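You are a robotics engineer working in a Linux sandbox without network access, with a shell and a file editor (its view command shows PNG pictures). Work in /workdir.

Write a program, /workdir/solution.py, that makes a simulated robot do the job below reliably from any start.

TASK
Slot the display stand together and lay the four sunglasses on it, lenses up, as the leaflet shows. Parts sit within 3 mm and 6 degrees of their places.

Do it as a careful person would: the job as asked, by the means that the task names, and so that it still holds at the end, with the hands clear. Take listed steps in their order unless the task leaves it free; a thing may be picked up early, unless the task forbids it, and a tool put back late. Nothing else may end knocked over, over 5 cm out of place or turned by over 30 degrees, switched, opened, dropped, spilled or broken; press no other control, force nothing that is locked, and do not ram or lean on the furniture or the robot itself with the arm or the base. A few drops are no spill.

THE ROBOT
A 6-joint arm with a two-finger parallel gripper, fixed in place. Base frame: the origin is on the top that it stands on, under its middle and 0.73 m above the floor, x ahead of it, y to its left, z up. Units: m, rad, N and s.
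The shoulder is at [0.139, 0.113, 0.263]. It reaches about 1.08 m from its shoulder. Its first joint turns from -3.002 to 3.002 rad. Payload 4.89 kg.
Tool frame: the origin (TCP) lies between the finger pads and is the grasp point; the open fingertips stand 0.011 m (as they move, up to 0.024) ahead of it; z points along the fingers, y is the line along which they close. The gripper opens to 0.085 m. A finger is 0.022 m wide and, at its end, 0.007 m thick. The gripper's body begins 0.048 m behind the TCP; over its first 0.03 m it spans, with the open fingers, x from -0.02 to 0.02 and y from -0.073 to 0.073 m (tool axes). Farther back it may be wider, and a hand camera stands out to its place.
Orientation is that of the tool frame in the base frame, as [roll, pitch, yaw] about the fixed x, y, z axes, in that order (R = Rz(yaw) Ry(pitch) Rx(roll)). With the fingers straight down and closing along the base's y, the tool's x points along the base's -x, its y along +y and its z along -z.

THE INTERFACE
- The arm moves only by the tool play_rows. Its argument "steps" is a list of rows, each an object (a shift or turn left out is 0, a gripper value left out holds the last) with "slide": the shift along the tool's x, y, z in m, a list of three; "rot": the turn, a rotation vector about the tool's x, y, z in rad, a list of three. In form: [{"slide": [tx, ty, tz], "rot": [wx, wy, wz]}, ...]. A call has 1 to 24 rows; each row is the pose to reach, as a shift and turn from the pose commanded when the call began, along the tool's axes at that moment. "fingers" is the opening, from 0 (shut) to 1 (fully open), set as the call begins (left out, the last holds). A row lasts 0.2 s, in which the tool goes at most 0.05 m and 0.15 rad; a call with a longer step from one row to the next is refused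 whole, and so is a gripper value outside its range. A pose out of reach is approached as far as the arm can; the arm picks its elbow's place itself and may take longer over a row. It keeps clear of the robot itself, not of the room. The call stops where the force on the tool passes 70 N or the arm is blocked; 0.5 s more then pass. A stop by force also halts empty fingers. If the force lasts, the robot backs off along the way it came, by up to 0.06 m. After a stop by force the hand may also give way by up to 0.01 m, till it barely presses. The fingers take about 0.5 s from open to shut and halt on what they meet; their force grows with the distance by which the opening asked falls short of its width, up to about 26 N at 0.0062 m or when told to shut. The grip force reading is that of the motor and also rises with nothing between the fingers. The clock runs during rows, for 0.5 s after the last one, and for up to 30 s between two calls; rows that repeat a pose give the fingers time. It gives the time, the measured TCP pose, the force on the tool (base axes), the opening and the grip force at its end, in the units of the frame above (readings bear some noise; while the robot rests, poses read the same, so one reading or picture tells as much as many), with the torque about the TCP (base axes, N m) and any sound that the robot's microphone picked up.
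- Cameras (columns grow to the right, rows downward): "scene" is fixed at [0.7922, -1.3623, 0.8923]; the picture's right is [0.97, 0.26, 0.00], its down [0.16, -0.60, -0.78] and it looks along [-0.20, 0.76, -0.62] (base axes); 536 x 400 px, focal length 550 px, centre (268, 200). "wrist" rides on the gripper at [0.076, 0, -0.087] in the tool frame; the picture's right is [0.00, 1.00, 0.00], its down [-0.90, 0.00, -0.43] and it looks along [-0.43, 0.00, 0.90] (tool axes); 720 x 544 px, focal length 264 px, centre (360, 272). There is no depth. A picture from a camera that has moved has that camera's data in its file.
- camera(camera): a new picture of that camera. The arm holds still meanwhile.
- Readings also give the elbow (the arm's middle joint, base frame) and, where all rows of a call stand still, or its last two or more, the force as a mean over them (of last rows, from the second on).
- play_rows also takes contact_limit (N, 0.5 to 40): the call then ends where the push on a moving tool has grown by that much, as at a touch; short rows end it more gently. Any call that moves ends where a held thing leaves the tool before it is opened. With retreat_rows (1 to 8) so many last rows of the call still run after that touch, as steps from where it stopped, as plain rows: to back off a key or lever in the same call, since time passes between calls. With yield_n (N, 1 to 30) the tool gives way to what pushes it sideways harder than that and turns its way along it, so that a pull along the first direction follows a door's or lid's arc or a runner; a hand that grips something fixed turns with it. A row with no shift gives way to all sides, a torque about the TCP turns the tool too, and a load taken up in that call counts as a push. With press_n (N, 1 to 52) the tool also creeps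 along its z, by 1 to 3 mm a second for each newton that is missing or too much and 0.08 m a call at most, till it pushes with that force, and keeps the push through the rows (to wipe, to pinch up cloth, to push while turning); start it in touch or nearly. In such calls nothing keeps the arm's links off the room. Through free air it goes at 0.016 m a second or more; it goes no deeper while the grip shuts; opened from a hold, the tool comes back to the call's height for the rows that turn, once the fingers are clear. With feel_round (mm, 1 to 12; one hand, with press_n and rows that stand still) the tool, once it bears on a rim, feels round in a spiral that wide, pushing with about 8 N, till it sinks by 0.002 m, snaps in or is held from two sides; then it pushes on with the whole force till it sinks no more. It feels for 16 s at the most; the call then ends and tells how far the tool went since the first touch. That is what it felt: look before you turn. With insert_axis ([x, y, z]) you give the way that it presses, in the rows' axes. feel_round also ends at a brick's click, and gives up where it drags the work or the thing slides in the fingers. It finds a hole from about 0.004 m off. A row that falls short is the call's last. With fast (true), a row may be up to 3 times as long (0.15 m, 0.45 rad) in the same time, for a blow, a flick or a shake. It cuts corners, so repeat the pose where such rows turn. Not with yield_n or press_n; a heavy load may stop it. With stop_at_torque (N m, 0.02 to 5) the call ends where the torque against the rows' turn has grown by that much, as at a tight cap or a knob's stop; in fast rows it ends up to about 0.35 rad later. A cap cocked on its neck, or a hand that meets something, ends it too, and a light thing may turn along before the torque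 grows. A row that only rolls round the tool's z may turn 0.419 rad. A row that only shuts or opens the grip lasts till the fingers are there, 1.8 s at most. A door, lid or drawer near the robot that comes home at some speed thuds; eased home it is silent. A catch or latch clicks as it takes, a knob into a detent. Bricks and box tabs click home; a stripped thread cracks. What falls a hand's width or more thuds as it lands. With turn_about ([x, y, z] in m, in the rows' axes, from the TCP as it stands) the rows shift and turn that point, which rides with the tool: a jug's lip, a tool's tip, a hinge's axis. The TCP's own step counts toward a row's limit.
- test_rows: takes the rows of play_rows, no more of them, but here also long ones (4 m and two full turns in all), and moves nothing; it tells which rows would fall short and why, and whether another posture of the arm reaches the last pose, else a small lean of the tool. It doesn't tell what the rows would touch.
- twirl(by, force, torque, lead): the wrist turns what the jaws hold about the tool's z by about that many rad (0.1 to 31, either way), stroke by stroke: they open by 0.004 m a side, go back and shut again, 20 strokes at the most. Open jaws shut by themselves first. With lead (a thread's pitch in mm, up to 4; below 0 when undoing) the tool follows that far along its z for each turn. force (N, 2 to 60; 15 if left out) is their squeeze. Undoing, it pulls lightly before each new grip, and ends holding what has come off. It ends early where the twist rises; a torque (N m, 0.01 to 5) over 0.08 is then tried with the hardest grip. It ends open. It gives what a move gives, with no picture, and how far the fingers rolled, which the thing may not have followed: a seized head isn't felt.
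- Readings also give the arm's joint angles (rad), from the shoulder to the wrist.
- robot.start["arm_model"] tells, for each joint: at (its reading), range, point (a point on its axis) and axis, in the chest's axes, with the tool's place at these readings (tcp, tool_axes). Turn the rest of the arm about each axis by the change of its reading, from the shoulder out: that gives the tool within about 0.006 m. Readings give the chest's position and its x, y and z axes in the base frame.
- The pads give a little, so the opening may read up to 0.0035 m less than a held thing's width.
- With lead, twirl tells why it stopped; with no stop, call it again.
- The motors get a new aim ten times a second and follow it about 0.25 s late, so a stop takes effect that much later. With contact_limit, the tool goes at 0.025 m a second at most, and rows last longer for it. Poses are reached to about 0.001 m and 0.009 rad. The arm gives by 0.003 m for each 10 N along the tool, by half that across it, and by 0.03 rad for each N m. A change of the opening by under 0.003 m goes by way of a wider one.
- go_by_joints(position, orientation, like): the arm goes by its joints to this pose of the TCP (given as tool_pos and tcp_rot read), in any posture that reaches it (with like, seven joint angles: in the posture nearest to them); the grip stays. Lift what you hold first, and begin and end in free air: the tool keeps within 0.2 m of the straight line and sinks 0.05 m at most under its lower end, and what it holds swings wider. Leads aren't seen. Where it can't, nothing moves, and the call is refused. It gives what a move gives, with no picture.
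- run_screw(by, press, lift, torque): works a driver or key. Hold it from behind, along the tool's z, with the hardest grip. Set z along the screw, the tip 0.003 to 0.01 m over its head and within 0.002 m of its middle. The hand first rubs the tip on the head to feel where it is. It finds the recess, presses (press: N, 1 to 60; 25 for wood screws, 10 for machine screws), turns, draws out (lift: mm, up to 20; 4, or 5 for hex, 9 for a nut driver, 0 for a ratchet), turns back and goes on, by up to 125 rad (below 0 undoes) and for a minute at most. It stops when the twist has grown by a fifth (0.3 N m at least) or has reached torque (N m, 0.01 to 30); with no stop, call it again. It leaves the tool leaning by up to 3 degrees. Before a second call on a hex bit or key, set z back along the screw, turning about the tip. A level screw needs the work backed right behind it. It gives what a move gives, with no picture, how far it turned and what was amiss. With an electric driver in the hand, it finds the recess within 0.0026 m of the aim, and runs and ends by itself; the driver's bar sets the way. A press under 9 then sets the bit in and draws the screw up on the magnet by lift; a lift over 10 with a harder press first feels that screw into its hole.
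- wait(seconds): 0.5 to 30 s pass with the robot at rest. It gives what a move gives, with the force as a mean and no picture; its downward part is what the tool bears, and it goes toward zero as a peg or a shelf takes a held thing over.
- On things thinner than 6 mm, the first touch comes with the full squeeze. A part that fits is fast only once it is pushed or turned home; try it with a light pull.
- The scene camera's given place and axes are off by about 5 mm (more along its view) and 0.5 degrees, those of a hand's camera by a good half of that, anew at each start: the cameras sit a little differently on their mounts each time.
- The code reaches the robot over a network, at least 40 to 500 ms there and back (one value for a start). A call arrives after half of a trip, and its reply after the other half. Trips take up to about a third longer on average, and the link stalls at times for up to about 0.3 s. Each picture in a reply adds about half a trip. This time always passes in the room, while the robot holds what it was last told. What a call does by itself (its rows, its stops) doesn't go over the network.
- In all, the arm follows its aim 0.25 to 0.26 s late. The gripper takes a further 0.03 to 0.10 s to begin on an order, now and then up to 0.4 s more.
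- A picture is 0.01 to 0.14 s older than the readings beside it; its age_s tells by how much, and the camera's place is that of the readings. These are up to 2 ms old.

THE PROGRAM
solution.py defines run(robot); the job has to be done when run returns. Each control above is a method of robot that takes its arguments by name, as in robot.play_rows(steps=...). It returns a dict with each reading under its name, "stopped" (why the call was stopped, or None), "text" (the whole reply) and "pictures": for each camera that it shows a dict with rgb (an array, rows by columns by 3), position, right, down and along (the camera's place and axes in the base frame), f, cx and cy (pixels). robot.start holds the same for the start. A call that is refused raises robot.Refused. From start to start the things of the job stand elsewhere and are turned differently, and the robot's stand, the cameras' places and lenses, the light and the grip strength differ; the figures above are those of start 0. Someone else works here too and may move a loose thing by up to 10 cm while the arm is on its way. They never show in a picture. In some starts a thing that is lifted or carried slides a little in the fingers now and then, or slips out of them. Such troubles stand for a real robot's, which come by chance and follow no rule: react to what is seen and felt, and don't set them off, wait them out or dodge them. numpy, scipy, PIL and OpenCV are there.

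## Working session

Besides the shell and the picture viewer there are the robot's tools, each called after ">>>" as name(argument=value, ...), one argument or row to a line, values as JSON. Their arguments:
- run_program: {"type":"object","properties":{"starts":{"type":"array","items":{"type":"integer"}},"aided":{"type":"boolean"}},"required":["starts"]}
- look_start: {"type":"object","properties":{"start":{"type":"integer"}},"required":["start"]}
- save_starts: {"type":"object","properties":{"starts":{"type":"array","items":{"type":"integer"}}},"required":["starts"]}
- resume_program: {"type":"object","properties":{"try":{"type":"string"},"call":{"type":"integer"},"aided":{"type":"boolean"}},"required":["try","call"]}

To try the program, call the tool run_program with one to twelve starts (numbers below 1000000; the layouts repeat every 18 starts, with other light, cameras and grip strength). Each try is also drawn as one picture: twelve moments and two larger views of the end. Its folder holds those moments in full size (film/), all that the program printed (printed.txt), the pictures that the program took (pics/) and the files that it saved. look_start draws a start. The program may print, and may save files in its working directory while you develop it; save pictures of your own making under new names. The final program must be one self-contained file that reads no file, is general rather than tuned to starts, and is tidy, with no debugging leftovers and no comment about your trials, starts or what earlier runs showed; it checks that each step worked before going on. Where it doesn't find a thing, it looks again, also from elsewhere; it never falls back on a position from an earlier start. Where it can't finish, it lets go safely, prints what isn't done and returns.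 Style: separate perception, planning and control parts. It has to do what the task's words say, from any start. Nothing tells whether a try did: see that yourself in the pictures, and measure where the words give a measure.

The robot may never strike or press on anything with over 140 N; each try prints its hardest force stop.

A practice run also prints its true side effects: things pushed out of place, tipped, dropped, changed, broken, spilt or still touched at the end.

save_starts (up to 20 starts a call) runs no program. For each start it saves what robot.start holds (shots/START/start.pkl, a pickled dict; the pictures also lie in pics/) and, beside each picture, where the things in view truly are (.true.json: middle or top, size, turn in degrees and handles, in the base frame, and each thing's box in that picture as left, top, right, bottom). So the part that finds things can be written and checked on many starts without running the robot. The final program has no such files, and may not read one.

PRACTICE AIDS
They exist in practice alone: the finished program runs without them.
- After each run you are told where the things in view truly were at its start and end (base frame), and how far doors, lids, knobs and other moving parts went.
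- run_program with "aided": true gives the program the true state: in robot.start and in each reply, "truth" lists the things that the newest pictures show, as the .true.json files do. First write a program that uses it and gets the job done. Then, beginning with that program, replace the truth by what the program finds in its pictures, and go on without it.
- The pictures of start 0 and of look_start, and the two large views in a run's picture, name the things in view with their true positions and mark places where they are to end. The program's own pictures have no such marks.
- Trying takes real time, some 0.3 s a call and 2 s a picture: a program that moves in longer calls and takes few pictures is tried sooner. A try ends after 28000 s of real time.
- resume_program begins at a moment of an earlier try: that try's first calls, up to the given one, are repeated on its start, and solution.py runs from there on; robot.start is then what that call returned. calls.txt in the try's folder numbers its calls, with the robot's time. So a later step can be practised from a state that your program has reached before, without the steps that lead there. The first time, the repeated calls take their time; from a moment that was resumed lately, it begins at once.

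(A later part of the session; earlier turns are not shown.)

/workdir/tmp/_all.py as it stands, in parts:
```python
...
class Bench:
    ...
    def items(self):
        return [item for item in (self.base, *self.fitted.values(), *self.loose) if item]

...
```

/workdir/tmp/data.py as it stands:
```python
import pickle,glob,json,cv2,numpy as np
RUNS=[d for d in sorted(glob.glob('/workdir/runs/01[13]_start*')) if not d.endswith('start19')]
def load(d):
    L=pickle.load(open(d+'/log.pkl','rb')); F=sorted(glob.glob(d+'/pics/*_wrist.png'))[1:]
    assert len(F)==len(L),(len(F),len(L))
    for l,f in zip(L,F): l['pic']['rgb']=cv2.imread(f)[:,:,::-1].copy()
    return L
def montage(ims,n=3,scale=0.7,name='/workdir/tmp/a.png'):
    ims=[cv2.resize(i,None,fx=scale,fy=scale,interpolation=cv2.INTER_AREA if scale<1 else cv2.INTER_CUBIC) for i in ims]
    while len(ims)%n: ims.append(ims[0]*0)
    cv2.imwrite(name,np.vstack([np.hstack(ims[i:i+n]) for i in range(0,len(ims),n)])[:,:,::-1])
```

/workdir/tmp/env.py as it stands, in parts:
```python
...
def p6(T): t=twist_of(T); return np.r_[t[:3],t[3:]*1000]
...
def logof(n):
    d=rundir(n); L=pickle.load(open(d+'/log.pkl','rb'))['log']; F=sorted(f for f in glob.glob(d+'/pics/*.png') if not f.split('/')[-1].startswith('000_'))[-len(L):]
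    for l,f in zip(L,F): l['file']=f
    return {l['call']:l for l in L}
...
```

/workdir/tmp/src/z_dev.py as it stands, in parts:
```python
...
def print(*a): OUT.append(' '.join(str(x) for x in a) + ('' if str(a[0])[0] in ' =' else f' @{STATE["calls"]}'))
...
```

```bash
cd /workdir/tmp; cat src/e_control.py src/f_job.py
```

```text
# ======================================================================================================================
# Control
# ======================================================================================================================

FULL_OPENING = 85.0
GIVE = 0.3
PECK_FORCE = {CHEEK: 1.4, RAIL: 2.5, SIGN: 2.0}


class Arm:
    """Moves the tool through absolute poses. Rows count from the pose last commanded, which is kept in aim."""

    def __init__(self, robot):
        self.robot, self.camera = robot, Camera()
        self.load = None
        self._read(robot.start)
        self.aim = self.pose

    def _read(self, reply):
        self.pose = frame(*1000 * np.array(reply['tool_pos']), *reply['tcp_rot'])
        self.opening = 1000 * reply['gripper_width']
        self.force = np.array(reply['force'])

    def holds(self, kind):
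        return abs(self.opening - kind.width) < min(kind.width / 2, 4)

    def _rows(self, poses):
        steps = [twist_of(inv(self.aim) @ pose) for pose in poses]
        return [{'slide': list(step[:3] / 1000), 'rot': list(step[3:])} for step in steps]

    def reaches(self, poses):
        """Tells whether the arm can go through the poses, coming to the first from the height that it is at."""
        over = at_height(poses[0], max(self.aim[2, 3], poses[0][2, 3]))
        rows = self._rows(straight(self.aim, over, 300, 300, 300) + poses)
        return 'fall short' not in self.robot.test_rows(steps=rows)['text']

    def _play(self, poses, **options):
        reply = self.robot.play_rows(steps=self._rows(poses), **options)
        self._read(reply)
        stopped, fell_short = reply['stopped'] or '', 'out of reach' in reply['text']
        if fell_short or 'now the measured one' in reply['text']:
            self.aim = self.pose
        elif stopped:
            way = [pose for a, b in zip([self.aim, *poses], poses) for pose in straight(a, b, 0.3, 0.3, 0.3)]
            self.aim = min(way, key=lambda pose: distance(pose, self.pose))
        else:
            self.aim = poses[-1]
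        if np.linalg.norm(self.force) < 2.5 and (stopped or len(poses) > 1 and poses[-1] is poses[-2]):
            trust = np.repeat((0.6 if 'yield_n' in options else 0.3, 0.2), 3)
            self.aim = self.aim @ motion(trust * twist_of(inv(self.aim) @ self.pose))
        if self.load and not self.holds(self.load.kind):
            kind, self.load = self.load.kind, None
            raise Setback(f'the {kind.name} slipped out of the fingers')
        if 'left the tool' in stopped and not self.load:
            return self._play(straight(self.aim, poses[-1], 25), **options)
        if fell_short or 'passed its limit' in stopped or stopped and 'contact_limit' not in options:
            raise Setback('the arm was held up')
        return bool(stopped)

    def follow(self, poses, **options):
        """Plays the poses as rows; tells whether something stopped the tool."""
        return any(self._play(poses[start:start + 24], **options) for start in range(0, len(poses), 24))

    def move(self, goal, top=45.0, first=8.0, settle=False, opening=None, **options):
        poses = straight(self.aim, goal, top, first, min(top, 1.5 if settle else 8.0))
        if opening is not None:
            options['fingers'] = opening / FULL_OPENING
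        return self.follow(poses + poses[-1:] if settle else poses, **options)

    def creep(self, poses, limit=None):
        """Small moves, in the yielding mode, which follows them best. The limit is the push that ends them."""
        return self.follow(poses + poses[-1:], yield_n=30, **({'contact_limit': limit} if limit else {}))

    def press(self, poses, force):
        """Plays the poses while pushing along the fingers."""
        self.follow(poses, press_n=force)
        self.aim = at_height(self.aim, self.pose[2, 3] - GIVE * max(self.force[2], 0))

    def set_fingers(self, opening):
        self.follow([self.aim] * 2, fingers=opening / FULL_OPENING)

    def look(self):
        return View(self.robot.camera(camera='wrist')['pictures']['wrist'], self.opening, self.camera)


class Load:
    """A part in the fingers, with its pose in the tool's frame and the place that it was taken from."""

    def __init__(self, kind, grasp, hold, origin):
        self.kind, self.grasp, self.hold, self.origin = kind, grasp, hold, origin

    def tool_for(self, pose):
        return pose @ inv(self.hold)


class Worker:
    """Does the steps of the job with an arm, and keeps the bench up to date."""

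    def __init__(self, robot):
        self.arm, self.bench = Arm(robot), Bench()

    # Getting about and looking

    def outline(self, opening=None):
        """Points on the hand and on what it holds, in the tool's frame."""
        arm = self.arm
        points = [hand_solid(width).surface() for width in {arm.opening, opening or arm.opening}]
        return np.vstack(points + ([carry(arm.load.hold, arm.load.kind.points)] if arm.load else []))

    def travel(self, goal, opening=None):
        """Up, across and down to a pose. A load is lowered by feel."""
        arm = self.arm
        height = safe_height(self.bench, arm.aim, goal, self.outline(opening), 25 if arm.load else 15)
        top = 35 if arm.load else 45
        if height > arm.aim[2, 3] + 1:
            arm.move(at_height(arm.aim, height), top)
        over = at_height(goal, max(height, goal[2, 3]))
        arm.move(over, top, settle=over[2, 3] == goal[2, 3], opening=opening)
        if over[2, 3] > goal[2, 3] and arm.move(goal, top, settle=True, **({'contact_limit': 5} if arm.load else {})):
            raise Setback('something is in the way')

    def look_from(self, tool, opening=None):
        """Takes a picture from a pose, or from as far above it as keeps the hand clear."""
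        height = safe_height(self.bench, tool, tool, self.outline(opening))
        self.travel(at_height(tool, max(height, tool[2, 3])), opening)
        return self.arm.look()

    def view_from(self, tool):
        self.arm.move(tool, settle=True)
        return self.arm.look()

    def survey(self, aside):
        """Finds the base, calibrates the camera on it, and finds the loose parts."""
        arm, bench = self.arm, self.bench
        radius = np.linalg.norm(arm.aim[:2, 3])
        arm.move(looking_down(*arm.aim[:2, 3] * max(1, 560 / radius), 350), opening=20)
        overview = self.view_from(looking_down(400, -400 + aside, 380))
        bench.spot_base(overview)
        x, y = bench.base.pose[:2, 3]
        close = [self.view_from(looking_down(x + ahead, y, z, yaw))
                 for ahead, z, yaw in ((35, 200, -2.9), (0, 180, -1.57), (-35, 200, 0))]
        wide = [overview] + [self.view_from(looking_down(x - 10, y + left, 300)) for left in (-240, 250)]
        bench.calibrate(close, wide)
        for kind in KINDS:
            bench.spot_loose(kind, wide)

    def look_around(self, ahead):
        """Finds the stand and the loose parts anew."""
        arm, bench = self.arm, self.bench
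        x, y = bench.base.pose[:2, 3]
        views = [self.look_from(looking_down(max(x, 380) + ahead, y + left, 330)) for left in (0, -240, 250)]
        bench.find_stand(views)
        for kind in KINDS:
            bench.spot_loose(kind, views, in_hand=bool(arm.load) and arm.load.kind is kind)

    # Taking a part

    def find_part(self, seat):
        """Chooses a loose part for a seat and measures it from close by."""
        bench, kind = self.bench, seat.kind
        items = [item for item in bench.loose if item.kind is kind]
        if not items:
            raise Setback(f'no {kind.name} was found')
        item = min(items, key=lambda item: distance(item.pose, bench.target(seat)))
        item.pose = best_way_round(bench, item)
        for _ in range(3):
            expected = item.pose
            if not bench.locate(item, [self.look_from(viewpoint(bench, item), kind.width + 11)]):
                break
            if distance(item.pose, expected) < 8:
                return item
        raise Setback(f'the {kind.name} is not where it was')

    def choose_grasp(self, item, seat):
        for grasp in grasps(self.bench, item, seat):
            tool = nearer_the_robot(item.pose @ grasp.tool, 6)
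            if self.arm.reaches([along_fingers(tool, -45), tool]):
                return grasp
        raise Setback(f'the {item.kind.name} is out of reach')

    def take(self, item, seat):
        """Grips a part and lifts it out of its place."""
        arm, kind = self.arm, item.kind
        grasp = self.choose_grasp(item, seat)
        tool = item.pose @ grasp.tool
        self.travel(along_fingers(tool, -45), grasp.opening)
        if arm.move(tool, 5, settle=True, contact_limit=4):
            arm.move(along_fingers(tool, -45), 10, 2)
            raise Setback(f'the fingers met something on the way to the {kind.name}')
        hold = motion(twist_of(inv(arm.pose) @ tool) * (1, 0, 1, 0, 1, 0)) @ inv(grasp.tool)
        arm.set_fingers(0)
        if not arm.holds(kind):
            arm.set_fingers(grasp.opening)
            arm.move(along_fingers(tool, -45), 10, 2)
            raise Setback(f'the fingers missed the {kind.name}')
        self.bench.remove(item)
        arm.load = Load(kind, grasp, hold, item.pose)
        arm.move(raised(arm.aim, 30), 10, 2)

    # Putting it in

    def line_up(self, seat, aside):
        """Brings the held part over its seat, shifted aside, and measures both; gives the picture."""
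        arm, bench, load = self.arm, self.bench, self.arm.load
        self.travel(load.tool_for(above_seat(seat.kind, bench.target(seat) @ aside, 15)))
        view = arm.look()
        load.hold = bench.measure_held(load.kind, load.hold, view)
        held = load.kind.shape.bodies_at(view.tool @ load.hold)
        bench.follow_stand([view], held)
        if seat.kind not in GLASSES:
            bench.follow_supports(seat, [view], held)
        arm.creep([load.tool_for(above_seat(seat.kind, bench.target(seat) @ aside, 12))])
        return view

    def touch_off(self, seat):
        """Lines the held part up, feeling on the way how far it has slid down in the fingers, which shows badly."""
        arm, bench, load = self.arm, self.bench, self.arm.load
        aside, height = flat_spot(seat)
        view = self.line_up(seat, aside)
        spot = bench.target(seat) @ aside
        if not self.lower(spot, height - 8, 1.2):
            raise Setback(f'the {load.kind.name} does not meet the stand where it should')
        slide = self.foot_offset(spot)[2] - height
        load.hold = inv(arm.pose) @ raised(arm.pose @ load.hold, -slide)
        if abs(slide) > 1:
            load.hold = bench.measure_held(load.kind, load.hold, view, height_known=True)
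        arm.creep([raised(arm.aim, 4), load.tool_for(above_seat(seat.kind, bench.target(seat), 5))])

    def foot(self):
        """Where the point of the held part is that goes in first."""
        return carry(self.arm.pose @ self.arm.load.hold, foot_of(self.arm.load.kind))

    def foot_offset(self, target):
        return carry(inv(target), self.foot()) - foot_of(self.arm.load.kind)

    def tool_with_foot_at(self, point, facing):
        tool = facing.copy()
        tool[:3, 3] = point + self.arm.pose[:3, 3] - self.foot()
        return tool

    def lower(self, target, until, limit, offset=(0, 0), lift=0.0, facing=None):
        """Moves the held part to an offset from its target, then down to a height; tells whether it met something."""
        arm = self.arm
        facing = arm.aim if facing is None else facing
        home = carry(target, foot_of(arm.load.kind) + (*offset, 0))
        height = self.foot()[2] - home[2] + lift
        arm.creep([self.tool_with_foot_at(home + (0, 0, height), facing)])
        rows = [self.tool_with_foot_at(home + (0, 0, h), facing) for h in np.arange(until, height, 0.8)[::-1]]
        return bool(rows) and arm.creep(rows, limit)

    def sink(self, target, until, enough, axes=(1, 1), wobble=0.0):
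        """Lowers the held part towards a height over its target; unless it gets low enough, tries beside that.

        A part that enters two slots is also turned a little from try to try, by about the wobble.
        """
        kind, facing, lowest, misses = self.arm.load.kind, self.arm.aim, np.inf, []
        while len(misses) < 25:
            count = len(misses)
            turned = frame(yaw=wobble * np.log1p(count) * np.sin(4.3 * count)) @ facing
            limit = PECK_FORCE.get(kind, 1.2) + 0.04 * count
            stopped = self.lower(target, until, limit, next_probe(misses, axes), 1.5 * (count > 0), turned)
            *offset, height = self.foot_offset(target)
            if not stopped or height < enough:
                return
            misses = [np.array(offset)] + misses * int(height > lowest - 3)
            lowest = min(lowest, height)
        raise Setback(f'the {kind.name} does not go in')

    def twist_in(self, target):
        """Sets a post on its hole and twists it to and fro, which lets its bevelled foot slide in."""
        arm, facing, misses = self.arm, self.arm.aim, []
        while len(misses) < 12:
            if not self.lower(target, 8, 1.5, next_probe(misses, (1, 1), 1.1), 1.5 * bool(misses), facing):
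                return
            touch = self.foot()[2]
            for _ in range(3):
                before = self.foot()[2]
                arm.press([arm.aim @ frame(yaw=0.05 * side) for side in (1, 1, -1, -1, 1, 1, -1, -1, 0, 0)], 4)
                if self.foot()[2] < touch - 2.5 or self.foot_offset(target)[2] < 9:
                    return
                if self.foot()[2] > max(before, touch - 0.4) - 0.15:
                    break
            misses.append(self.foot_offset(target)[:2])
        raise Setback('the post does not go in')

    def feel_groove_end(self, target):
        """Slides the cheek's back corner to the end of its groove; gives the target as felt.

        A stop well short of where the end was seen may be friction, and is tried once more.
        """
        arm = self.arm
        for _ in range(2):
            ways = np.arange(0.6, max(self.foot_offset(target)[0], 0) + 5, 0.6)
            if not arm.creep([frame(*-way * target[:3, 0]) @ arm.aim for way in ways], 2.2):
                raise Setback('the cheek has not found its groove')
            along, across, _ = self.foot_offset(target)
            if along < 1.2:
                break
        return target @ frame(along + 0.6, across)

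    def press_home(self, target):
        """Levels the held part and presses it down."""
        arm, load = self.arm, self.arm.load
        level = load.tool_for(raised(target, 1.5))
        for way in straight(arm.aim, level, 2, 2, 2), []:
            arm.creep(way + [raised((way or [arm.aim])[-1], -h) for h in np.arange(0.8, 5, 0.8)], 5)
            height = (inv(target) @ arm.pose @ load.hold)[2, 3]
            if height < 1:
                break
        if height > 3.5:
            raise Setback(f'the {load.kind.name} does not go all the way in')

    def slot_in(self, seat):
        self.touch_off(seat)
        target = self.bench.target(seat)
        if seat.kind is CHEEK:
            self.sink(target @ frame(4), 10, 11.5, (0, 1))
            target = self.feel_groove_end(target)
            self.lower(target, 1.5, 5)
        elif seat.kind is POST:
            self.twist_in(target)
            target = target @ frame(*self.foot_offset(target)[:2])
            self.lower(target, 2, 5)
        else:
            self.sink(target, 2.5, 4, wobble=0.006)
            target = self.bench.upright_target(seat)
        self.press_home(target)

    def let_go(self, back=45):
        """Opens the fingers and draws them back; gives the part as it was left."""
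        arm, load = self.arm, self.arm.load
        item = Item(load.kind, arm.pose @ load.hold)
        arm.load = None
        arm.set_fingers(load.grasp.release)
        arm.move(along_fingers(arm.aim, -back), 25, 2)
        return item

    def push_board_home(self, seat):
        """Pushes a board along the tabs by its end. As it drops over them, the fingers pass above it."""
        arm, opening = self.arm, 24
        start = self.bench.target(seat) @ frame(89, 0, 5.5 + finger_reach(opening)) @ DOWN
        arm.move(raised(start @ frame(-BOARD_OVERHANG - 5), 20), opening=opening)
        arm.move(start @ frame(-BOARD_OVERHANG - 5), 10, settle=True)
        arm.creep([start @ frame(way) for way in np.r_[-BOARD_OVERHANG - 3:-4:2, -4:7:0.8]], 2)
        arm.move(raised(arm.aim @ frame(-3), 45), 25, 2)

    def put(self, seat):
        """Puts the held part into its seat and lets go."""
        if seat.kind is BOARD:
            self.line_up(seat, frame(BOARD_OVERHANG))
            self.sink(self.bench.target(seat) @ frame(BOARD_OVERHANG, 0, 6), -4, 5, (0, 1))
            self.bench.fitted[seat] = self.let_go(25)
            self.push_board_home(seat)
        elif seat.kind in GLASSES:
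            self.line_up(seat, frame())
            self.sink(self.bench.target(seat), -4, 5, (0, 1))
            self.bench.fitted[seat] = self.let_go()
        else:
            self.slot_in(seat)
            self.bench.fitted[seat] = self.let_go()

    # Checking and mending

    def check(self, seat):
        """Tells whether a part sits in its seat, looking a second time before it says no."""
        bench, views = self.bench, []
        for tool in inspection_poses(bench, seat):
            views.append(self.look_from(tool))
            bench.follow_stand(views, but=bench.fitted[seat])
            if bench.measure_placed(seat, views):
                return True
        if not bench.fitted[seat].seen:
            del bench.fitted[seat]
        return False

    def rub_board_home(self, seat):
        """Moves a board that lies on its tabs about under the fingertips until it drops over them."""
        arm, bench, opening = self.arm, self.bench, 10
        board, target = bench.fitted[seat].pose, bench.target(seat)
        tips = frame(z=3 + finger_reach(opening)) @ DOWN
        self.travel(raised(level_with(board, board) @ tips, 12), opening)
        arm.creep([raised(arm.aim, -h) for h in np.arange(0.8, 20, 0.8)], 3)
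        middle = at_height(target @ tips, arm.aim[2, 3] - 0.5)
        spiral = [middle @ frame(0.2 * turn * np.cos(turn), 0.15 * turn * np.sin(turn)) for turn in np.arange(0, 13, 0.6)]
        arm.creep(straight(arm.aim, middle, 1, 1, 1) + spiral)
        arm.move(raised(arm.aim, 40), 25, 2)

    def work_on(self, seat):
        """Does what is still needed for a seat: brings its part, or mends how that sits."""
        item = self.bench.fitted.get(seat)
        if item and seat.kind is BOARD:
            self.rub_board_home(seat)
            return
        if not self.arm.load:
            self.take(item or self.find_part(seat), seat)
        self.put(seat)

    def fit(self, seat):
        """Gets a part into its seat; tells whether that worked."""
        setbacks = 0
        for attempt in range(6):
            try:
                if setbacks:
                    self.arm.move(raised(self.arm.aim, 40), 10, 2)
                    self.look_around(40 * (attempt % 3 - 1))
                if not ((setbacks or not attempt) and seat in self.bench.fitted):
                    self.work_on(seat)
                setbacks = 0
                if self.check(seat):
                    return True
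                print(f'{seat.name}: does not sit right yet')
                setbacks = seat not in self.bench.fitted
            except Setback as setback:
                print(f'{seat.name}: {setback}')
                setbacks = 1
        return False

    def withdraw(self):
        """Sets down what is still held where it came from, and lifts the hand clear."""
        arm = self.arm
        if arm.load:
            self.travel(arm.load.tool_for(raised(arm.load.origin, 25)))
            arm.move(raised(arm.aim, -27), 5, contact_limit=3)
            self.let_go()
        self.travel(looking_down(500, -400, 350))


# ======================================================================================================================
# The job
# ======================================================================================================================

def assemble(worker):
    """Works through the leaflet; gives the seats that are not done."""
    for aside in (0, 80, -80):
        try:
            worker.survey(aside)
            break
        except Setback as setback:
            print(f'survey: {setback}')
    else:
        return SEATS
    for number, seat in enumerate(SEATS):
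        if not worker.fit(seat):
            return SEATS[number:]
    return [seat for seat in SEATS if seat.kind in (SIGN, *GLASSES) and not worker.fit(seat)]


def run(robot):
    worker = Worker(robot)
    undone = assemble(worker)
    try:
        worker.withdraw()
    except Setback as setback:
        print(f'withdrawing: {setback}')
    print('Not done: ' + ', '.join(seat.name for seat in undone) if undone else 'The stand is complete.')
```

```bash
cd /workdir/tmp; cat src/z_dev.py build.py ed.py env.py ov.py crop.py held.py e10.py; ls ../runs | tail -30
```

```text
# ---------------- dev ----------------
import pickle, time, traceback
np.set_printoptions(precision=1, suppress=True, linewidth=170)
LOG = []; STATE = {'calls': 0}
def p6(T): t = twist_of(T); return np.r_[t[:3], t[3:] * 1000]
class Spy:
    def __init__(s, robot): s.r = robot; s.start = robot.start; s.Refused = robot.Refused
    def __getattr__(s, name):
        def call(**kw):
            o = getattr(s.r, name)(**kw); STATE['calls'] += 1; STATE['reply'] = o
            if name == 'camera':
                p = o['pictures'][kw['camera']]
                w = STATE.get('worker')
                LOG.append(dict(call=STATE['calls'], pic={k: v for k, v in p.items() if k != 'rgb'}, truth=o.get('truth'), state=snapshot(w)))
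            else:
                STATE['clock'] = o.get('clock')
                extra = [l for l in o['text'].split('\n') if l.split(':')[0] not in ('clock','tool_pos','tcp_rot','force','ft_torque','gripper_width','grasp_force','joint angles','elbow','chest position','chest axes',"joints allow a turn about the tool's z of",'mean force') and 'as much as was asked; the commanded pose now lies' not in l]
                if extra and name == 'play_rows': print('    !', STATE['calls'], extra)
            return o
        return call
def snapshot(w):
    if w is None: return None
    b, a = w.bench, w.arm
    return dict(correction=a.camera.correction, cast=a.camera.cast, opening=a.opening, aim=a.aim, pose=a.pose, base=b.base and b.base.pose,
                fitted={s.name: i.pose for s, i in b.fitted.items()}, loose=[(i.kind.name, i.pose) for i in b.loose],
                load=a.load and (a.load.kind.name, a.load.hold, vars(a.load.grasp), a.load.origin))
def restore(w, s):
    K = {x.kind.name: x.kind for x in SEATS}; S = {x.name: x for x in SEATS}; b, a = w.bench, w.arm
    a.camera.correction, a.camera.cast, a.aim = s['correction'], s['cast'], s['aim']
    b.base = None if s['base'] is None else Item(BASE, s['base']); b.fitted = {S[n]: Item(S[n].kind, p) for n, p in s['fitted'].items()}
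    b.loose = [Item(K[n], p) for n, p in s['loose']]
    if s['load']: a.load = Load(K[s['load'][0]], Grasp(**s['load'][2]), s['load'][1], (s['load'] + (np.eye(4),))[3])
def wrap(owner, name, after=None, before=None):
    f = getattr(owner, name) if owner else globals()[name]
    def g(*a, **k):
        pre = before(*a, **k) if before else None
        STATE['depth'] = STATE.get('depth', 0) + (owner is None)
        try: r = f(*a, **k)
        finally: STATE['depth'] -= (owner is None)
        if after: after(r, pre, *a, **k)
        return r
    setattr(owner, name, g) if owner else globals().__setitem__(name, g)
def fs(f): return f'{f.support:.2f},{f.outline:.2f}*{f.tint:.2f}/{f.visible}'
def after_refine(r, pre, shape, guess, *a, **k):
    if STATE['depth'] == 0: print('    refine', fs(r), p6(inv(guess) @ r.pose))
def after_search(r, pre, shape, guess, *a, **k):
    if STATE['depth'] == 0: print('    search', ' '.join(fs(f) for f in r[:5]), p6(inv(guess) @ r[0].pose) if r else '')
def after_length(r, pre, shape, guess, *a, **k): print('    length', fs(r), p6(inv(guess) @ r.pose))
wrap(None, 'refine_lengthwise', after_length)
def after_grasp(r, pre, w, item, seat):
    bench = w.bench
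    print('    lean', r.tool[:3, 3].round(), (100 * r.tool[:3, 2]).round(), round(hand_gap(bench, item.pose @ r.tool, r.opening, item), 1), round(hand_gap(bench, bench.target(seat) @ r.tool, r.release, item), 1))
wrap(Worker, 'choose_grasp', after_grasp)
wrap(None, 'refine', after_refine); wrap(None, 'search', after_search)
def before_fit(w, seat):
    print(f"== {seat.name} call {STATE['calls']} clock {STATE.get('clock')} cpu {time.process_time():.0f}")
    STATE.setdefault('marks', {}).setdefault(seat.name, (STATE['calls'], snapshot(w)))
wrap(Worker, 'fit', before=before_fit)
def after_line(r, pre, w, seat, aside): STATE['target'] = w.bench.target(seat) @ (np.eye(4) if seat.kind.in_holder else aside)
wrap(Worker, 'line_up', after_line)
def after_touch(r, pre, w, seat): print('    hold', p6(w.arm.load.hold @ w.arm.load.grasp.tool))
wrap(Worker, 'touch_off', after_touch)
def after_creep(r, pre, arm, poses, limit=None):
    if limit and not arm.load: print('    push', STATE['calls'], int(r), p6(inv(STATE['target']) @ arm.pose @ DOWN), arm.force)
    if limit and arm.load:
        foot = frame(*foot_of(arm.load.kind))
        print('    peck', STATE['calls'], int(r), p6(inv(STATE['target'] @ foot) @ arm.pose @ arm.load.hold @ foot), arm.force)
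wrap(Arm, 'creep', after_creep)
def after_press(r, pre, arm, poses, force):
    if arm.load: foot = frame(*foot_of(arm.load.kind)); print('    twist', STATE['calls'], p6(inv(STATE['target'] @ foot) @ arm.pose @ arm.load.hold @ foot), arm.force)
wrap(Arm, 'press', after_press)
def after_fingers(r, pre, arm, opening): print('    fingers', round(opening, 1), round(arm.opening, 1), arm.force)
wrap(Arm, 'set_fingers', after_fingers)
def after_check(r, pre, w, seat): print('  placed', seat.name, r, p6(inv(w.bench.base.pose @ seat.place) @ w.bench.fitted[seat].pose) if seat in w.bench.fitted else None)
wrap(Worker, 'check', after_check)
def after_init(r, pre, w, robot): STATE['worker'] = w
wrap(Worker, '__init__', after_init)
real_run = run
import builtins
OUT = []
def print(*a): OUT.append(' '.join(str(x) for x in a) + ('' if str(a[0])[0] in ' =' else f' @{STATE["calls"]}'))
def run(robot):
    try: globals().get('experiment', real_run)(Spy(robot))
    except Setback as e: print('SETBACK', e)
    except Exception: print(traceback.format_exc()[-900:])
    pickle.dump(dict(log=LOG, marks=STATE.get('marks')), open('log.pkl', 'wb'))
    print('end calls', STATE['calls'], 'clock', STATE.get('clock'), 'cpu', round(time.process_time()))
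    open('trace.txt', 'w').write('\n'.join(OUT) + '\n'); builtins.print('\n'.join([l for l in OUT[:-1] if l[0] not in ' =' or l.startswith('  placed') and 'False' in l][-8:] + OUT[-1:]))
"""build.py [dev | experiment-file [run-folder seat-name]]"""
import glob,sys,pickle,base64
def source(dev=False):
    return ''.join(open(f).read() for f in sorted(glob.glob('/workdir/tmp/src/[a-y]_*.py'))+(['/workdir/tmp/src/z_dev.py'] if dev else []))
if __name__=='__main__':
    a=sys.argv[1:]; s=source(bool(a))
    if len(a)>2:
        D=pickle.load(open(glob.glob('/workdir/runs/'+a[1]+'*/log.pkl')[0],'rb'))
        call,state=[(l['call'],l['state']) for l in D['log'] if l['call']==int(a[2])][0] if a[2].isdigit() else D['marks'][a[2]]
        s+=f"\nimport base64\nSAVED=pickle.loads(base64.b64decode({base64.b64encode(pickle.dumps(state))!r}))\nSTATE['calls']={call}\n"; print('resume at call',call)
    if a and a[0]!='dev': s+='\n'+open(a[0]).read()
    open('/workdir/solution.py','w').write(s)
def sub(f,a,b,n=1):
    f='/workdir/tmp/src/'+[x for x in __import__('os').listdir('/workdir/tmp/src') if x.startswith(f)][0]
    s=open(f).read(); assert a in s,(f,a); open(f,'w').write(s.replace(a,b,n))
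def between(f,a,b,new):
    f='/workdir/tmp/src/'+[x for x in __import__('os').listdir('/workdir/tmp/src') if x.startswith(f)][0]
    s=open(f).read(); i=s.index(a); j=s.index(b,i) if b else len(s); open(f,'w').write(s[:i]+new+s[j:])
import sys,time,pickle,glob,json,cv2,numpy as np; sys.path.insert(0,'/workdir/tmp')
import build
from data import montage
open('/workdir/tmp/_all.py','w').write(build.source())
from _all import *
np.set_printoptions(precision=2,suppress=True,linewidth=170)
KINDLIST=KINDS; KINDS={x.kind.name:x.kind for x in SEATS}; SEAT={x.name:x for x in SEATS}
def p6(T): t=twist_of(T); return np.r_[t[:3],t[3:]*1000]
def fs(f): return f'{f.support:.2f},{f.outline:.2f}*{f.tint:.2f}/{f.visible}'
def rundir(n): return glob.glob(f'/workdir/runs/{n}*')[0]
def logof(n):
    d=rundir(n); L=pickle.load(open(d+'/log.pkl','rb'))['log']; F=sorted(f for f in glob.glob(d+'/pics/*.png') if not f.split('/')[-1].startswith('000_'))[-len(L):]
    for l,f in zip(L,F): l['file']=f
    return {l['call']:l for l in L}
def scene_of(l):
    s=l['state']; cam=Camera(); cam.correction,cam.cast=s['correction'],s['cast']; b=Bench()
    b.base=None if s['base'] is None else Item(BASE,s['base']); b.fitted={SEAT[n]:Item(SEAT[n].kind,p) for n,p in s['fitted'].items()}; b.loose=[Item(KINDS[n],p) for n,p in s['loose']]
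    v=View(dict(l['pic'],rgb=cv2.imread(l['file'])[:,:,::-1].copy()),s['opening'],cam)
    return v,b,(s['load'] and (KINDS[s['load'][0]],s['load'][1]))
def draw(view,items,scale=2):
    im=cv2.resize(view.image.astype(np.uint8),None,fx=scale,fy=scale,interpolation=cv2.INTER_CUBIC)
    bodies=[b for i in items for b in i.bodies]
    for i in items:
        P=carry(i.pose,i.kind.shape.edges[:,0]); ok=view.visible(P,bodies)
        for q in view.project(P[ok]): cv2.circle(im,tuple(int(v) for v in (q+0.5)*scale*8-4),6,(255,0,255),-1,cv2.LINE_AA,3)
    return im
def overlay(l,scale=2):
    v,b,h=scene_of(l); return draw(v,(b.items() if b.base else [])+([Item(h[0],v.tool@h[1])] if h else []),scale)
from env import *
L=logof(sys.argv[1]); calls=[int(a) for a in sys.argv[2:]]
if not calls: print(list(L)); sys.exit()
n=len(calls); montage([overlay(L[abs(c)]) if c>0 else cv2.resize(scene_of(L[-c])[0].image.astype(np.uint8),None,fx=2,fy=2) for c in calls],min(n,2 if n<5 else 3),1.0 if n==1 else 0.5 if n<5 else 0.36)
"""crop.py RUN call:kindname[:half] ... -> raw and overlay crops round the first item of that kind nearest the tool"""
from env import *
tiles=[]
for a in sys.argv[1:]:
    if ':' not in a: L=logof(a); continue
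    c,k,*h=a.split(':'); l=L[int(c)]; v,b,held=scene_of(l); half=int(h[0]) if h else 70
    items=b.items()+([Item(held[0],v.tool@held[1])] if held else [])
    it=min([i for i in items if i.kind.name.startswith(k)],key=lambda i:np.linalg.norm((i.pose-v.tool)[:2,3]))
    P=v.project(it.points); q=((P.min(0)+P.max(0))/2).astype(int); s=max(1,round(230/half))
    for im in (cv2.resize(v.image.astype(np.uint8),None,fx=s,fy=s,interpolation=cv2.INTER_CUBIC),draw(v,items,s)):
        im=cv2.copyMakeBorder(im,half*s,half*s,half*s,half*s,cv2.BORDER_CONSTANT)
        tiles.append(cv2.resize(im[q[1]*s:(q[1]+2*half)*s,q[0]*s:(q[0]+2*half)*s],(460,460)))
montage(tiles,4 if len(tiles)>4 or len(tiles)==4 and 0 else 2,1.0 if len(tiles)<=4 else 0.75)
from env import *
import sys
for run in [a for a in sys.argv[1:] if a[0]!='-']:
    L=logof(run)
    for c,l in L.items():
        s=l['state']
        if not s or not s['load'] or not l['truth']: continue
        k=KINDS[s['load'][0]]; P=s['pose']@s['load'][1]; mid=carry(P,(k.points.min(0)+k.points.max(0))/2)
        t=min(l['truth'],key=lambda t:np.linalg.norm(1000*np.array(t['centre'])-mid))
        d=inv(s['pose'])[:3,:3]@(1000*np.array(t['centre'])-mid)
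        if 1.6<np.linalg.norm(d)<40 or '-v' in sys.argv: print(run,c,k.name,d.round(1),t['tilt'],t['foot_top_z'])
def experiment(robot):
    w = Worker(robot); restore(w, SAVED); arm = w.arm
    for seat in SEATS[4:6]:
        if not w.fit(seat): break
027_start43
027_start44
027_start45
027_start46
028_start43
028_start44
028_start45
028_start46
029_start43
030_start43
031_start43
032_start46
032_start47
032_start48
032_start49
032_start50
032_start51
032_start52
032_start53
033_start49
034_start47
034_start50
034_start54
034_start55
034_start56
034_start57
034_start58
034_start59
034_start60
034_start61
```

```bash
cd /workdir/runs; awk '/== sign/{p=1} p' 034_start47/trace.txt | head -70 | cut -c1-170
```

```text
== sign call 325 clock 655.0 cpu 67
    search 0.96,0.91*0.99/118 0.59,0.54*0.98/114 0.58,0.54*0.91/110 0.57,0.53*0.91/112 0.56,0.51*0.86/127 [  0.2   0.   -0.  -15.    0.3   4.9]
    length 0.99,0.93*0.99/118 [  0.2  -0.1  -0.  -16.4   0.4   5. ]
    lean [ 0.  0. 42.] [   0.    0. -100.] 20.0 20.0
    fingers 0 4.2 [ 0.2 -1.1 -0.3]
    length 0.85,0.78*0.83/46 [ 1.4  0.   0.   0.1 -0.1  0.8]
    search 0.94,0.93*0.85/118 0.91,0.90*0.84/119 0.91,0.91*0.80/111 [   3.6    0.2   -0.7   -1.9 -141.8    5.4]
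    refine 0.97,0.96*0.86/1435 [-0.1  0.1  0.   0.  -0.   0.3]
    refine 0.92,0.82*0.81/10 [ 0.  -0.1  0.   1.9  0.5 -2.5]
    refine 0.98,0.98*0.50/42 [-0.4  0.   0.  -0.   2.4  2.3]
    peck 341 1 [  8.6  -4.5  23.1  -2.  -27.4  -3.4] [-0.2 -0.2 -0.2]
    length 0.93,0.92*0.82/46 [-2.4 -0.2 -0.  -0.6  0.   0.9]
    search 0.94,0.93*0.87/118 0.93,0.93*0.87/122 0.94,0.91*0.86/115 [   1.1   -0.1   -0.    -4.5 -116.7    2.3]
    hold [   1.9    0.    -1.8   -2.4 -139.4    6.3]
    peck 344 1 [ -0.1  -0.3  20.1  -1.5 -29.4  -2.4] [-0.5  0.6  0. ]
    peck 346 1 [ -0.3  -0.   20.2  -1.5 -29.4  -4.4] [ 0.4 -0.4 -0.1]
    peck 348 1 [  1.8   0.   19.   -1.3 -37.4   4.6] [-0.1  0.2 -0.1]
    peck 350 1 [  0.3   0.9  20.   -3.4 -29.4   4.9] [ 0.  -0.2 -0.6]
    peck 352 1 [  1.5  -0.2  19.5  -3.5 -32.4  -4.1] [-0.5 -0.6  0. ]
    peck 354 1 [  0.8  -0.2  19.6  -3.2 -34.4  11.9] [-0.1 -0.2  0.2]
    peck 356 1 [  0.5   0.5  19.6  -3.2 -36.4  11.9] [-0.3  0.8  0.6]
    peck 358 1 [  0.4   0.5  19.1  -2.5 -38.4  -6.2] [0.1 0.  0.6]
    peck 360 1 [  0.5   0.7  19.1  -3.2 -40.4   7.9] [-1.1  0.3  0.1]
    peck 362 1 [ -0.9  -0.1  19.7  -5.1 -33.5  17.1] [0.6 0.1 0.3]
    peck 364 1 [  0.9   0.9  19.   -5.5 -41.4  -7.9] [-0.1  0.2  0.4]
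    peck 366 1 [ -0.5   0.8  19.5  -4.4 -34.4   1. ] [-0.6 -0.9  0.1]
    peck 368 1 [  0.8  -0.7  19.6  -6.2 -32.5  16.3] [0.  0.5 0.2]
    peck 370 1 [  0.4  -1.   19.9  -8.6 -27.4 -10.5] [0.6 0.4 0.8]
    peck 372 1 [  0.7  -1.3  19.8  -8.6 -33.4 -10.5] [0.6 0.  0.1]
    peck 374 1 [  0.1  -0.5  20.2 -10.3 -26.5  13.8] [-0.7  0.7  0.2]
    peck 376 1 [  0.6  -0.5  19.8  -8.5 -34.4  -3.5] [1.1 0.8 0.6]
    peck 378 1 [  0.7   0.2  19.3  -1.6 -36.4 -11.4] [0.4 0.  0.2]
    peck 380 1 [ -0.3  -1.5  20.   -1.2 -31.4  17.6] [-0.6  0.6 -0.7]
    peck 382 1 [  0.7  -1.2  19.2  -3.4 -38.4   0.9] [ 0.3  0.4 -0.6]
    peck 384 1 [  1.1  -0.6  19.5  -5.7 -34.4 -17.9] [-0.4  0.3 -0.2]
    peck 386 1 [ -0.6  -1.   19.4  -5.2 -36.4  13.1] [ 0.  -0.3 -0.1]
    peck 388 1 [  0.2   0.5  18.5  -4.3 -45.4   3. ] [-0.1 -0.7 -0.4]
    peck 390 1 [  0.2   0.9  18.5  -6.9 -45.3 -22.8] [0.9 0.2 0.3]
    peck 392 1 [  0.8   0.8  18.2  -6.3 -47.4   3.2] [-0.3 -0.3 -0.6]
sign: the sign does not go in @392
    refine 0.91,0.89*0.84/5992 [-0.   0.1  0.   0.   0.   1.4]
    refine 1.00,1.00*0.99/354 [-0.1  0.1 -0.  -0.   0.   0.5]
    refine 0.77,0.76*0.75/354 [-0.1  0.3  0.  -0.   0.  -0. ]
    refine 0.88,0.88*0.91/354 [-0.1  0.2  0.   0.   0.  -0.1]
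    refine 0.99,0.99*0.93/236 [-0.   0.2 -0.  -0.   0.   0.3]
    length 0.92,0.92*0.82/116 [ 0.1 -0.3  0.  -1.9 -0.1  3.4]
    search 0.95,0.95*0.88/115 0.95,0.95*0.87/121 0.96,0.96*0.84/120 [   2.8   -0.1   -8.2   -1.  -122.     2.9]
    refine 0.95,0.95*0.90/1388 [-0.  -0.  -0.   0.   0.  -1.1]
    refine 0.84,0.82*0.83/13 [ 0.1 -0.1  0.   1.4  0.8 -1. ]
    refine 0.50,0.50*0.50/2 [-0. -0.  0. -0.  0.  0.]
    peck 406 1 [  9.3  -4.1  28.2  -1.9 -31.5  -1. ] [-1.6 -0.1 -1.1]
    hold [   2.    -0.3   -2.5   -4.  -139.4    9.9]
    peck 409 1 [  0.1  -0.2  20.   -1.9 -32.5  -1. ] [ 0.7 -0.2 -0.5]
    peck 411 1 [  1.1   0.8  19.7  -1.9 -38.5  -1. ] [-0.6  0.  -0.4]
    peck 413 1 [  0.8   0.8  20.   -2.8 -32.5   6.1] [0.3 0.5 0.6]
    peck 415 1 [  0.3   0.7  20.1  -2.8 -31.5   8.1] [ 0.   0.5 -0.2]
    peck 417 1 [ -0.8  -0.1  20.1  -3.  -31.5  -7.9] [0.  0.  0.4]
    peck 419 1 [  0.6   0.5  19.3  -2.7 -40.5   6.1] [0.  0.1 0.1]
    peck 421 1 [  0.9   1.   19.7  -6.7 -38.5   6.6] [-0.1 -0.2  0.1]
    peck 423 1 [ -0.9   0.7  20.3  -8.1 -31.5 -11.3] [ 0.8 -0.3  0. ]
    peck 425 1 [  0.2  -1.2  20.2  -6.8 -34.5   2.6] [ 0.  -0.4  0.8]
    peck 427 1 [  1.4  -0.3  19.9  -6.6 -36.6  11.6] [-0.7 -0.2 -0.1]
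    peck 429 1 [  0.1  -0.5  20.2  -9.  -31.5 -11.2] [-0.2  0.   0.4]
    peck 431 1 [  0.8   0.6  20.   -8.9 -34.5  -4.2] [1.6 0.  1.1]
    peck 433 1 [  1.2   0.7  19.3  -7.5 -43.6  13.6] [-0.3 -0.1  0.3]
    peck 435 1 [ -0.3   0.3  19.3 -10.  -39.5 -11.1] [0.3 0.1 0. ]
    peck 437 1 [  0.4  -0.9  19.2 -10.  -45.5 -11.1] [-0.4 -0.2 -0.2]
    peck 439 1 [  0.6  -0.7  19.   -6.5 -45.6  13.5] [ 0.9 -0.5  0.7]
    peck 441 1 [ -0.2  -0.1  19.6  -8.9 -38.5  -4.2] [-0.4 -0.8  0.2]
    peck 443 1 [  0.   -0.   19.4  -3.1 -41.5 -12.9] [ 0.1 -0.2  0.2]
```

```bash
cd /workdir/runs; for s in 50 54 60 61 58; do echo $s; awk '/== sign/{p=1} /== white/{p=0} p' 034_start$s/trace.txt | grep -E "peck|hold|placed|Refused|fingers" | head -14 | cut -c1-150; done
```

```text
50
    fingers 0 4.1 [-0.3 -1.1  0.4]
Refused: row 1 steps farther than a row can; nothing moved
54
    fingers 0 4.4 [ 0.1 -0.7  0.3]
    peck 334 1 [  8.9  -4.7  27.6   1.1 -18.8  -0.4] [-0.7  0.7  0.1]
    hold [ 1.2  0.  -1.5 -2.4  2.2  1.2]
    peck 338 1 [ -0.2   0.4   2.6   0.8 -18.8  -0.6] [ 0.3 -0.4 -0.3]
    peck 339 1 [ 0.9  0.3  1.3 -1.2  0.2 -0.7] [ 0.3 -0.6  0.6]
    peck 340 1 [ 1.2  0.5  1.3 -1.2  0.2 -0.7] [ 0.4 -0.8  1.9]
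    fingers 14 14.1 [0.8 0.5 0.6]
  placed sign True [-0.9 -0.5  0.  -0.7 -0.   4.7]
  placed sign True [-0.3 -0.1  0.  -1.2 -0.   6.5]
60
    fingers 0 4.2 [-0.5 -0.6  1.2]
    peck 370 1 [  8.9  -3.8  27.9   1.6 -22.7  -3.5] [ 0.1 -0.5 -0.3]
    hold [-1.5 -0.  -0.7 -0.2  3.3  1. ]
    peck 374 0 [  0.3  -0.1   3.    1.6 -24.7  -3.5] [ 0.7 -0.4 -0.3]
    peck 375 1 [ 0.8  0.9  1.   1.6  0.3 -3.6] [-0.2  0.5 -0.7]
    fingers 14 13.7 [-0.5  0.4  0.5]
  placed sign True [-0.4  0.  -0.  -1.4  0.  -1.8]
  placed sign True [-0.9 -0.3 -0.  -1.   0.  -5.4]
61
    fingers 0 3.9 [ 0.2 -2.4  0.1]
    peck 323 1 [  9.1  -4.3  27.7  -1.3 -16.7  -2.3] [-0.5  0.3 -0.5]
    hold [ 0.6  0.5 -1.2  1.2  2.2 -2.6]
    peck 327 0 [  0.8  -0.3   2.9  -1.8 -16.8   0.6] [-0.3 -0.3 -0.4]
    peck 328 1 [0.7 0.2 1.4 4.4 0.2 2.7] [0.1 1.1 0.4]
    peck 329 1 [0.8 0.  1.4 2.4 0.2 0.7] [-0.1  0.8  0.6]
    fingers 14 13.6 [0.5 0.3 0. ]
  placed sign True [ 0.   0.2  0.  -3.9  0.  -4. ]
  placed sign True [-0.  -1.1  0.  -3.9  0.  -5.3]
58
    fingers 0 4.0 [-0.3 -1.8  0.5]
    peck 342 1 [  8.8  -4.5  27.3   1.3 -17.7  -2.8] [0.3 0.4 0.3]
    hold [-0.3  0.2 -1.5  0.5 -1.7  0.5]
    peck 346 0 [ -0.1  -0.3   2.9   1.1 -17.7  -2.1] [-0.1 -0.1 -0.3]
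    peck 347 1 [ 0.7  0.4  1.6  3.1  0.3 -2.1] [0.1 0.1 0.5]
    peck 348 1 [ 1.   0.5  1.6  3.1  0.3 -2.1] [ 0.5 -0.8  0.3]
    fingers 14 14.0 [ 0.1 -0.3  0.7]
  placed sign True [-0.4 -0.  -0.   1.1  0.  -3.6]
```

```bash
cd /workdir/tmp; python3 - <<'E'
from env import *
for run in ('034_start47','034_start50'):
    L=logof(run)
    for c,l in L.items():
        s=l['state']
        if s and s['load'] and s['load'][0]=='sign':
            t=[t for t in l['truth'] if 'sign' in t['name']]
            print(run,c,t, p6(s['pose']@s['load'][1])[:3])
E
awk '/== sign/{p=1} p' ../runs/034_start50/trace.txt | cut -c1-170
```

```text
034_start47 338 [{'name': 'mirror sign', 'centre': [0.21, -0.398, 0.214], 'size': [0.19, 0.004, 0.1], 'yaw': 92.0, 'tilt': 1, 'foot_top_z': [0.161, 0.266]}] [ 210.08 -397.34  213.68]
034_start47 396 [{'name': 'mirror sign', 'centre': [0.381, -0.383, 0.287], 'size': [0.19, 0.004, 0.1], 'yaw': 180.0, 'tilt': 1, 'foot_top_z': [0.236, 0.337]}] [ 384.27 -382.82  289.53]
034_start47 398 [{'name': 'mirror sign', 'centre': [0.38, -0.624, 0.291], 'size': [0.19, 0.004, 0.1], 'yaw': 180.0, 'tilt': 1, 'foot_top_z': [0.241, 0.342]}] [ 383.77 -623.42  293.83]
034_start47 400 [{'name': 'mirror sign', 'centre': [0.381, -0.133, 0.284], 'size': [0.19, 0.004, 0.1], 'yaw': 180.0, 'tilt': 1, 'foot_top_z': [0.234, 0.335]}] [ 384.27 -133.22  287.03]
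034_start47 403 [{'name': 'mirror sign', 'centre': [0.209, -0.393, 0.212], 'size': [0.19, 0.004, 0.1], 'yaw': 93.0, 'tilt': 6, 'foot_top_z': [0.152, 0.272]}] [ 209.38 -396.55  214.16]
034_start47 460 [{'name': 'mirror sign', 'centre': [0.421, -0.384, 0.287], 'size': [0.19, 0.004, 0.1], 'yaw': 180.0, 'tilt': 1, 'foot_top_z': [0.237, 0.337]}] [ 424.24 -383.57  290.18]
034_start47 462 [{'name': 'mirror sign', 'centre': [0.42, -0.623, 0.289], 'size': [0.19, 0.004, 0.1], 'yaw': 180.0, 'tilt': 1, 'foot_top_z': [0.239, 0.339]}] [ 423.84 -623.37  292.48]
034_start47 464 [{'name': 'mirror sign', 'centre': [0.421, -0.133, 0.285], 'size': [0.19, 0.004, 0.1], 'yaw': 180.0, 'tilt': 1, 'foot_top_z': [0.235, 0.336]}] [ 424.39 -133.44  288.61]
034_start47 467 [{'name': 'mirror sign', 'centre': [0.209, -0.394, 0.212], 'size': [0.19, 0.004, 0.1], 'yaw': 93.0, 'tilt': 6, 'foot_top_z': [0.152, 0.271]}] [ 209.25 -397.48  215.02]
034_start47 525 [{'name': 'mirror sign', 'centre': [0.34, -0.383, 0.287], 'size': [0.19, 0.004, 0.1], 'yaw': -180.0, 'tilt': 1, 'foot_top_z': [0.237, 0.337]}] [ 343.63 -382.82  290.22]
034_start47 527 [{'name': 'mirror sign', 'centre': [0.341, -0.623, 0.291], 'size': [0.19, 0.004, 0.1], 'yaw': -180.0, 'tilt': 1, 'foot_top_z': [0.241, 0.341]}] [ 344.33 -623.42  293.82]
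034_start47 529 [{'name': 'mirror sign', 'centre': [0.341, -0.133, 0.285], 'size': [0.19, 0.004, 0.1], 'yaw': -180.0, 'tilt': 1, 'foot_top_z': [0.235, 0.336]}] [ 344.23 -133.11  288.33]
034_start47 532 [{'name': 'mirror sign', 'centre': [0.209, -0.393, 0.212], 'size': [0.19, 0.004, 0.1], 'yaw': 93.0, 'tilt': 6, 'foot_top_z': [0.152, 0.271]}] [ 209.12 -396.71  214.23]
034_start47 590 [{'name': 'mirror sign', 'centre': [0.381, -0.384, 0.287], 'size': [0.19, 0.004, 0.1], 'yaw': 180.0, 'tilt': 1, 'foot_top_z': [0.236, 0.338]}] [ 383.98 -384.02  290.12]
034_start47 592 [{'name': 'mirror sign', 'centre': [0.38, -0.624, 0.29], 'size': [0.19, 0.004, 0.1], 'yaw': 180.0, 'tilt': 1, 'foot_top_z': [0.239, 0.341]}] [ 383.95 -624.    293.23]
034_start47 594 [{'name': 'mirror sign', 'centre': [0.381, -0.134, 0.285], 'size': [0.19, 0.004, 0.1], 'yaw': 180.0, 'tilt': 1, 'foot_top_z': [0.234, 0.335]}] [ 384.14 -134.22  287.52]
034_start47 597 [{'name': 'mirror sign', 'centre': [0.209, -0.393, 0.207], 'size': [0.19, 0.004, 0.1], 'yaw': 93.0, 'tilt': 6, 'foot_top_z': [0.148, 0.266]}] [ 209.11 -397.45  214.43]
034_start47 654 [{'name': 'mirror sign', 'centre': [0.421, -0.384, 0.282], 'size': [0.19, 0.004, 0.1], 'yaw': 180.0, 'tilt': 1, 'foot_top_z': [0.232, 0.333]}] [ 424.02 -383.78  285.27]
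034_start47 656 [{'name': 'mirror sign', 'centre': [0.421, -0.623, 0.284], 'size': [0.19, 0.004, 0.1], 'yaw': 180.0, 'tilt': 1, 'foot_top_z': [0.234, 0.335]}] [ 424.52 -623.38  287.47]
034_start47 658 [{'name': 'mirror sign', 'centre': [0.421, -0.134, 0.281], 'size': [0.19, 0.004, 0.1], 'yaw': 180.0, 'tilt': 1, 'foot_top_z': [0.23, 0.332]}] [ 424.82 -134.26  284.49]
034_start47 661 [{'name': 'mirror sign', 'centre': [0.209, -0.393, 0.211], 'size': [0.19, 0.004, 0.1], 'yaw': 93.0, 'tilt': 6, 'foot_top_z': [0.152, 0.27]}] [ 209.02 -397.23  214.  ]
034_start50 403 [{'name': 'mirror sign', 'centre': [0.261, -0.432, 0.214], 'size': [0.19, 0.004, 0.1], 'yaw': 91.0, 'tilt': 2, 'foot_top_z': [0.161, 0.267]}] [ 261.21 -430.48  213.91]
== sign call 390 clock 810.3 cpu 70
    search 0.96,0.92*0.98/129 0.61,0.58*0.91/123 0.59,0.56*0.90/119 0.58,0.56*0.89/116 0.55,0.51*0.74/133 [ -0.9   1.   -0.  -35.1   0.5  -2.8]
    length 0.87,0.83*0.83/124 [ -0.4  -1.2  -0.  -13.8   0.3  -5. ]
    lean [ 0.  0. 42.] [   0.    0. -100.] 20.0 20.0
    fingers 0 4.1 [-0.3 -1.1  0.4]
    length 0.84,0.83*0.80/48 [-0.8  0.5  0.   1.  -0.1 -0.3]
    search 0.97,0.95*0.76/61 0.86,0.83*0.77/72 0.85,0.84*0.75/58 [  0.9   0.4   7.1   0.8 153.7  -0.7]
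    refine 0.95,0.94*0.82/1360 [-0.2  0.3 -0.   0.   0.   1.9]
    refine 0.90,0.85*0.83/12 [ 0.  -0.1  0.   0.7  0.7  0.5]
    refine 1.00,1.00*0.17/35 [-0.1 -0.   0.   0.  -0.5  0.7]
^^^^^^^^^^^^^^^^^^^^^^^^^^^^^^^^^^^^^^^^^^^^^^^^^^^^^^^^^^^^^^^^^^^^
  File "solution.py", line 1062, in follow
    return any(self._play(poses[start:start + 24], **options) for start in range(0, len(poses), 24))
  File "solution.py", line 1062, in <genexpr>
    return any(self._play(poses[start:start + 24], **options) for start in range(0, len(poses), 24))
               ~~~~~~~~~~^^^^^^^^^^^^^^^^^^^^^^^^^^^^^^^^^^^^
  File "solution.py", line 1038, in _play
    reply = self.robot.play_rows(steps=self._rows(poses), **options)
  File "solution.py", line 1467, in call
    o = getattr(s.r, name)(**kw); STATE['calls'] += 1; STATE['reply'] = o
           ~~~~~~~~~~~~^^
Refused: row 1 steps farther than a row can; nothing moved
 @403
end calls 403 clock 835.7 cpu 73 @403
```

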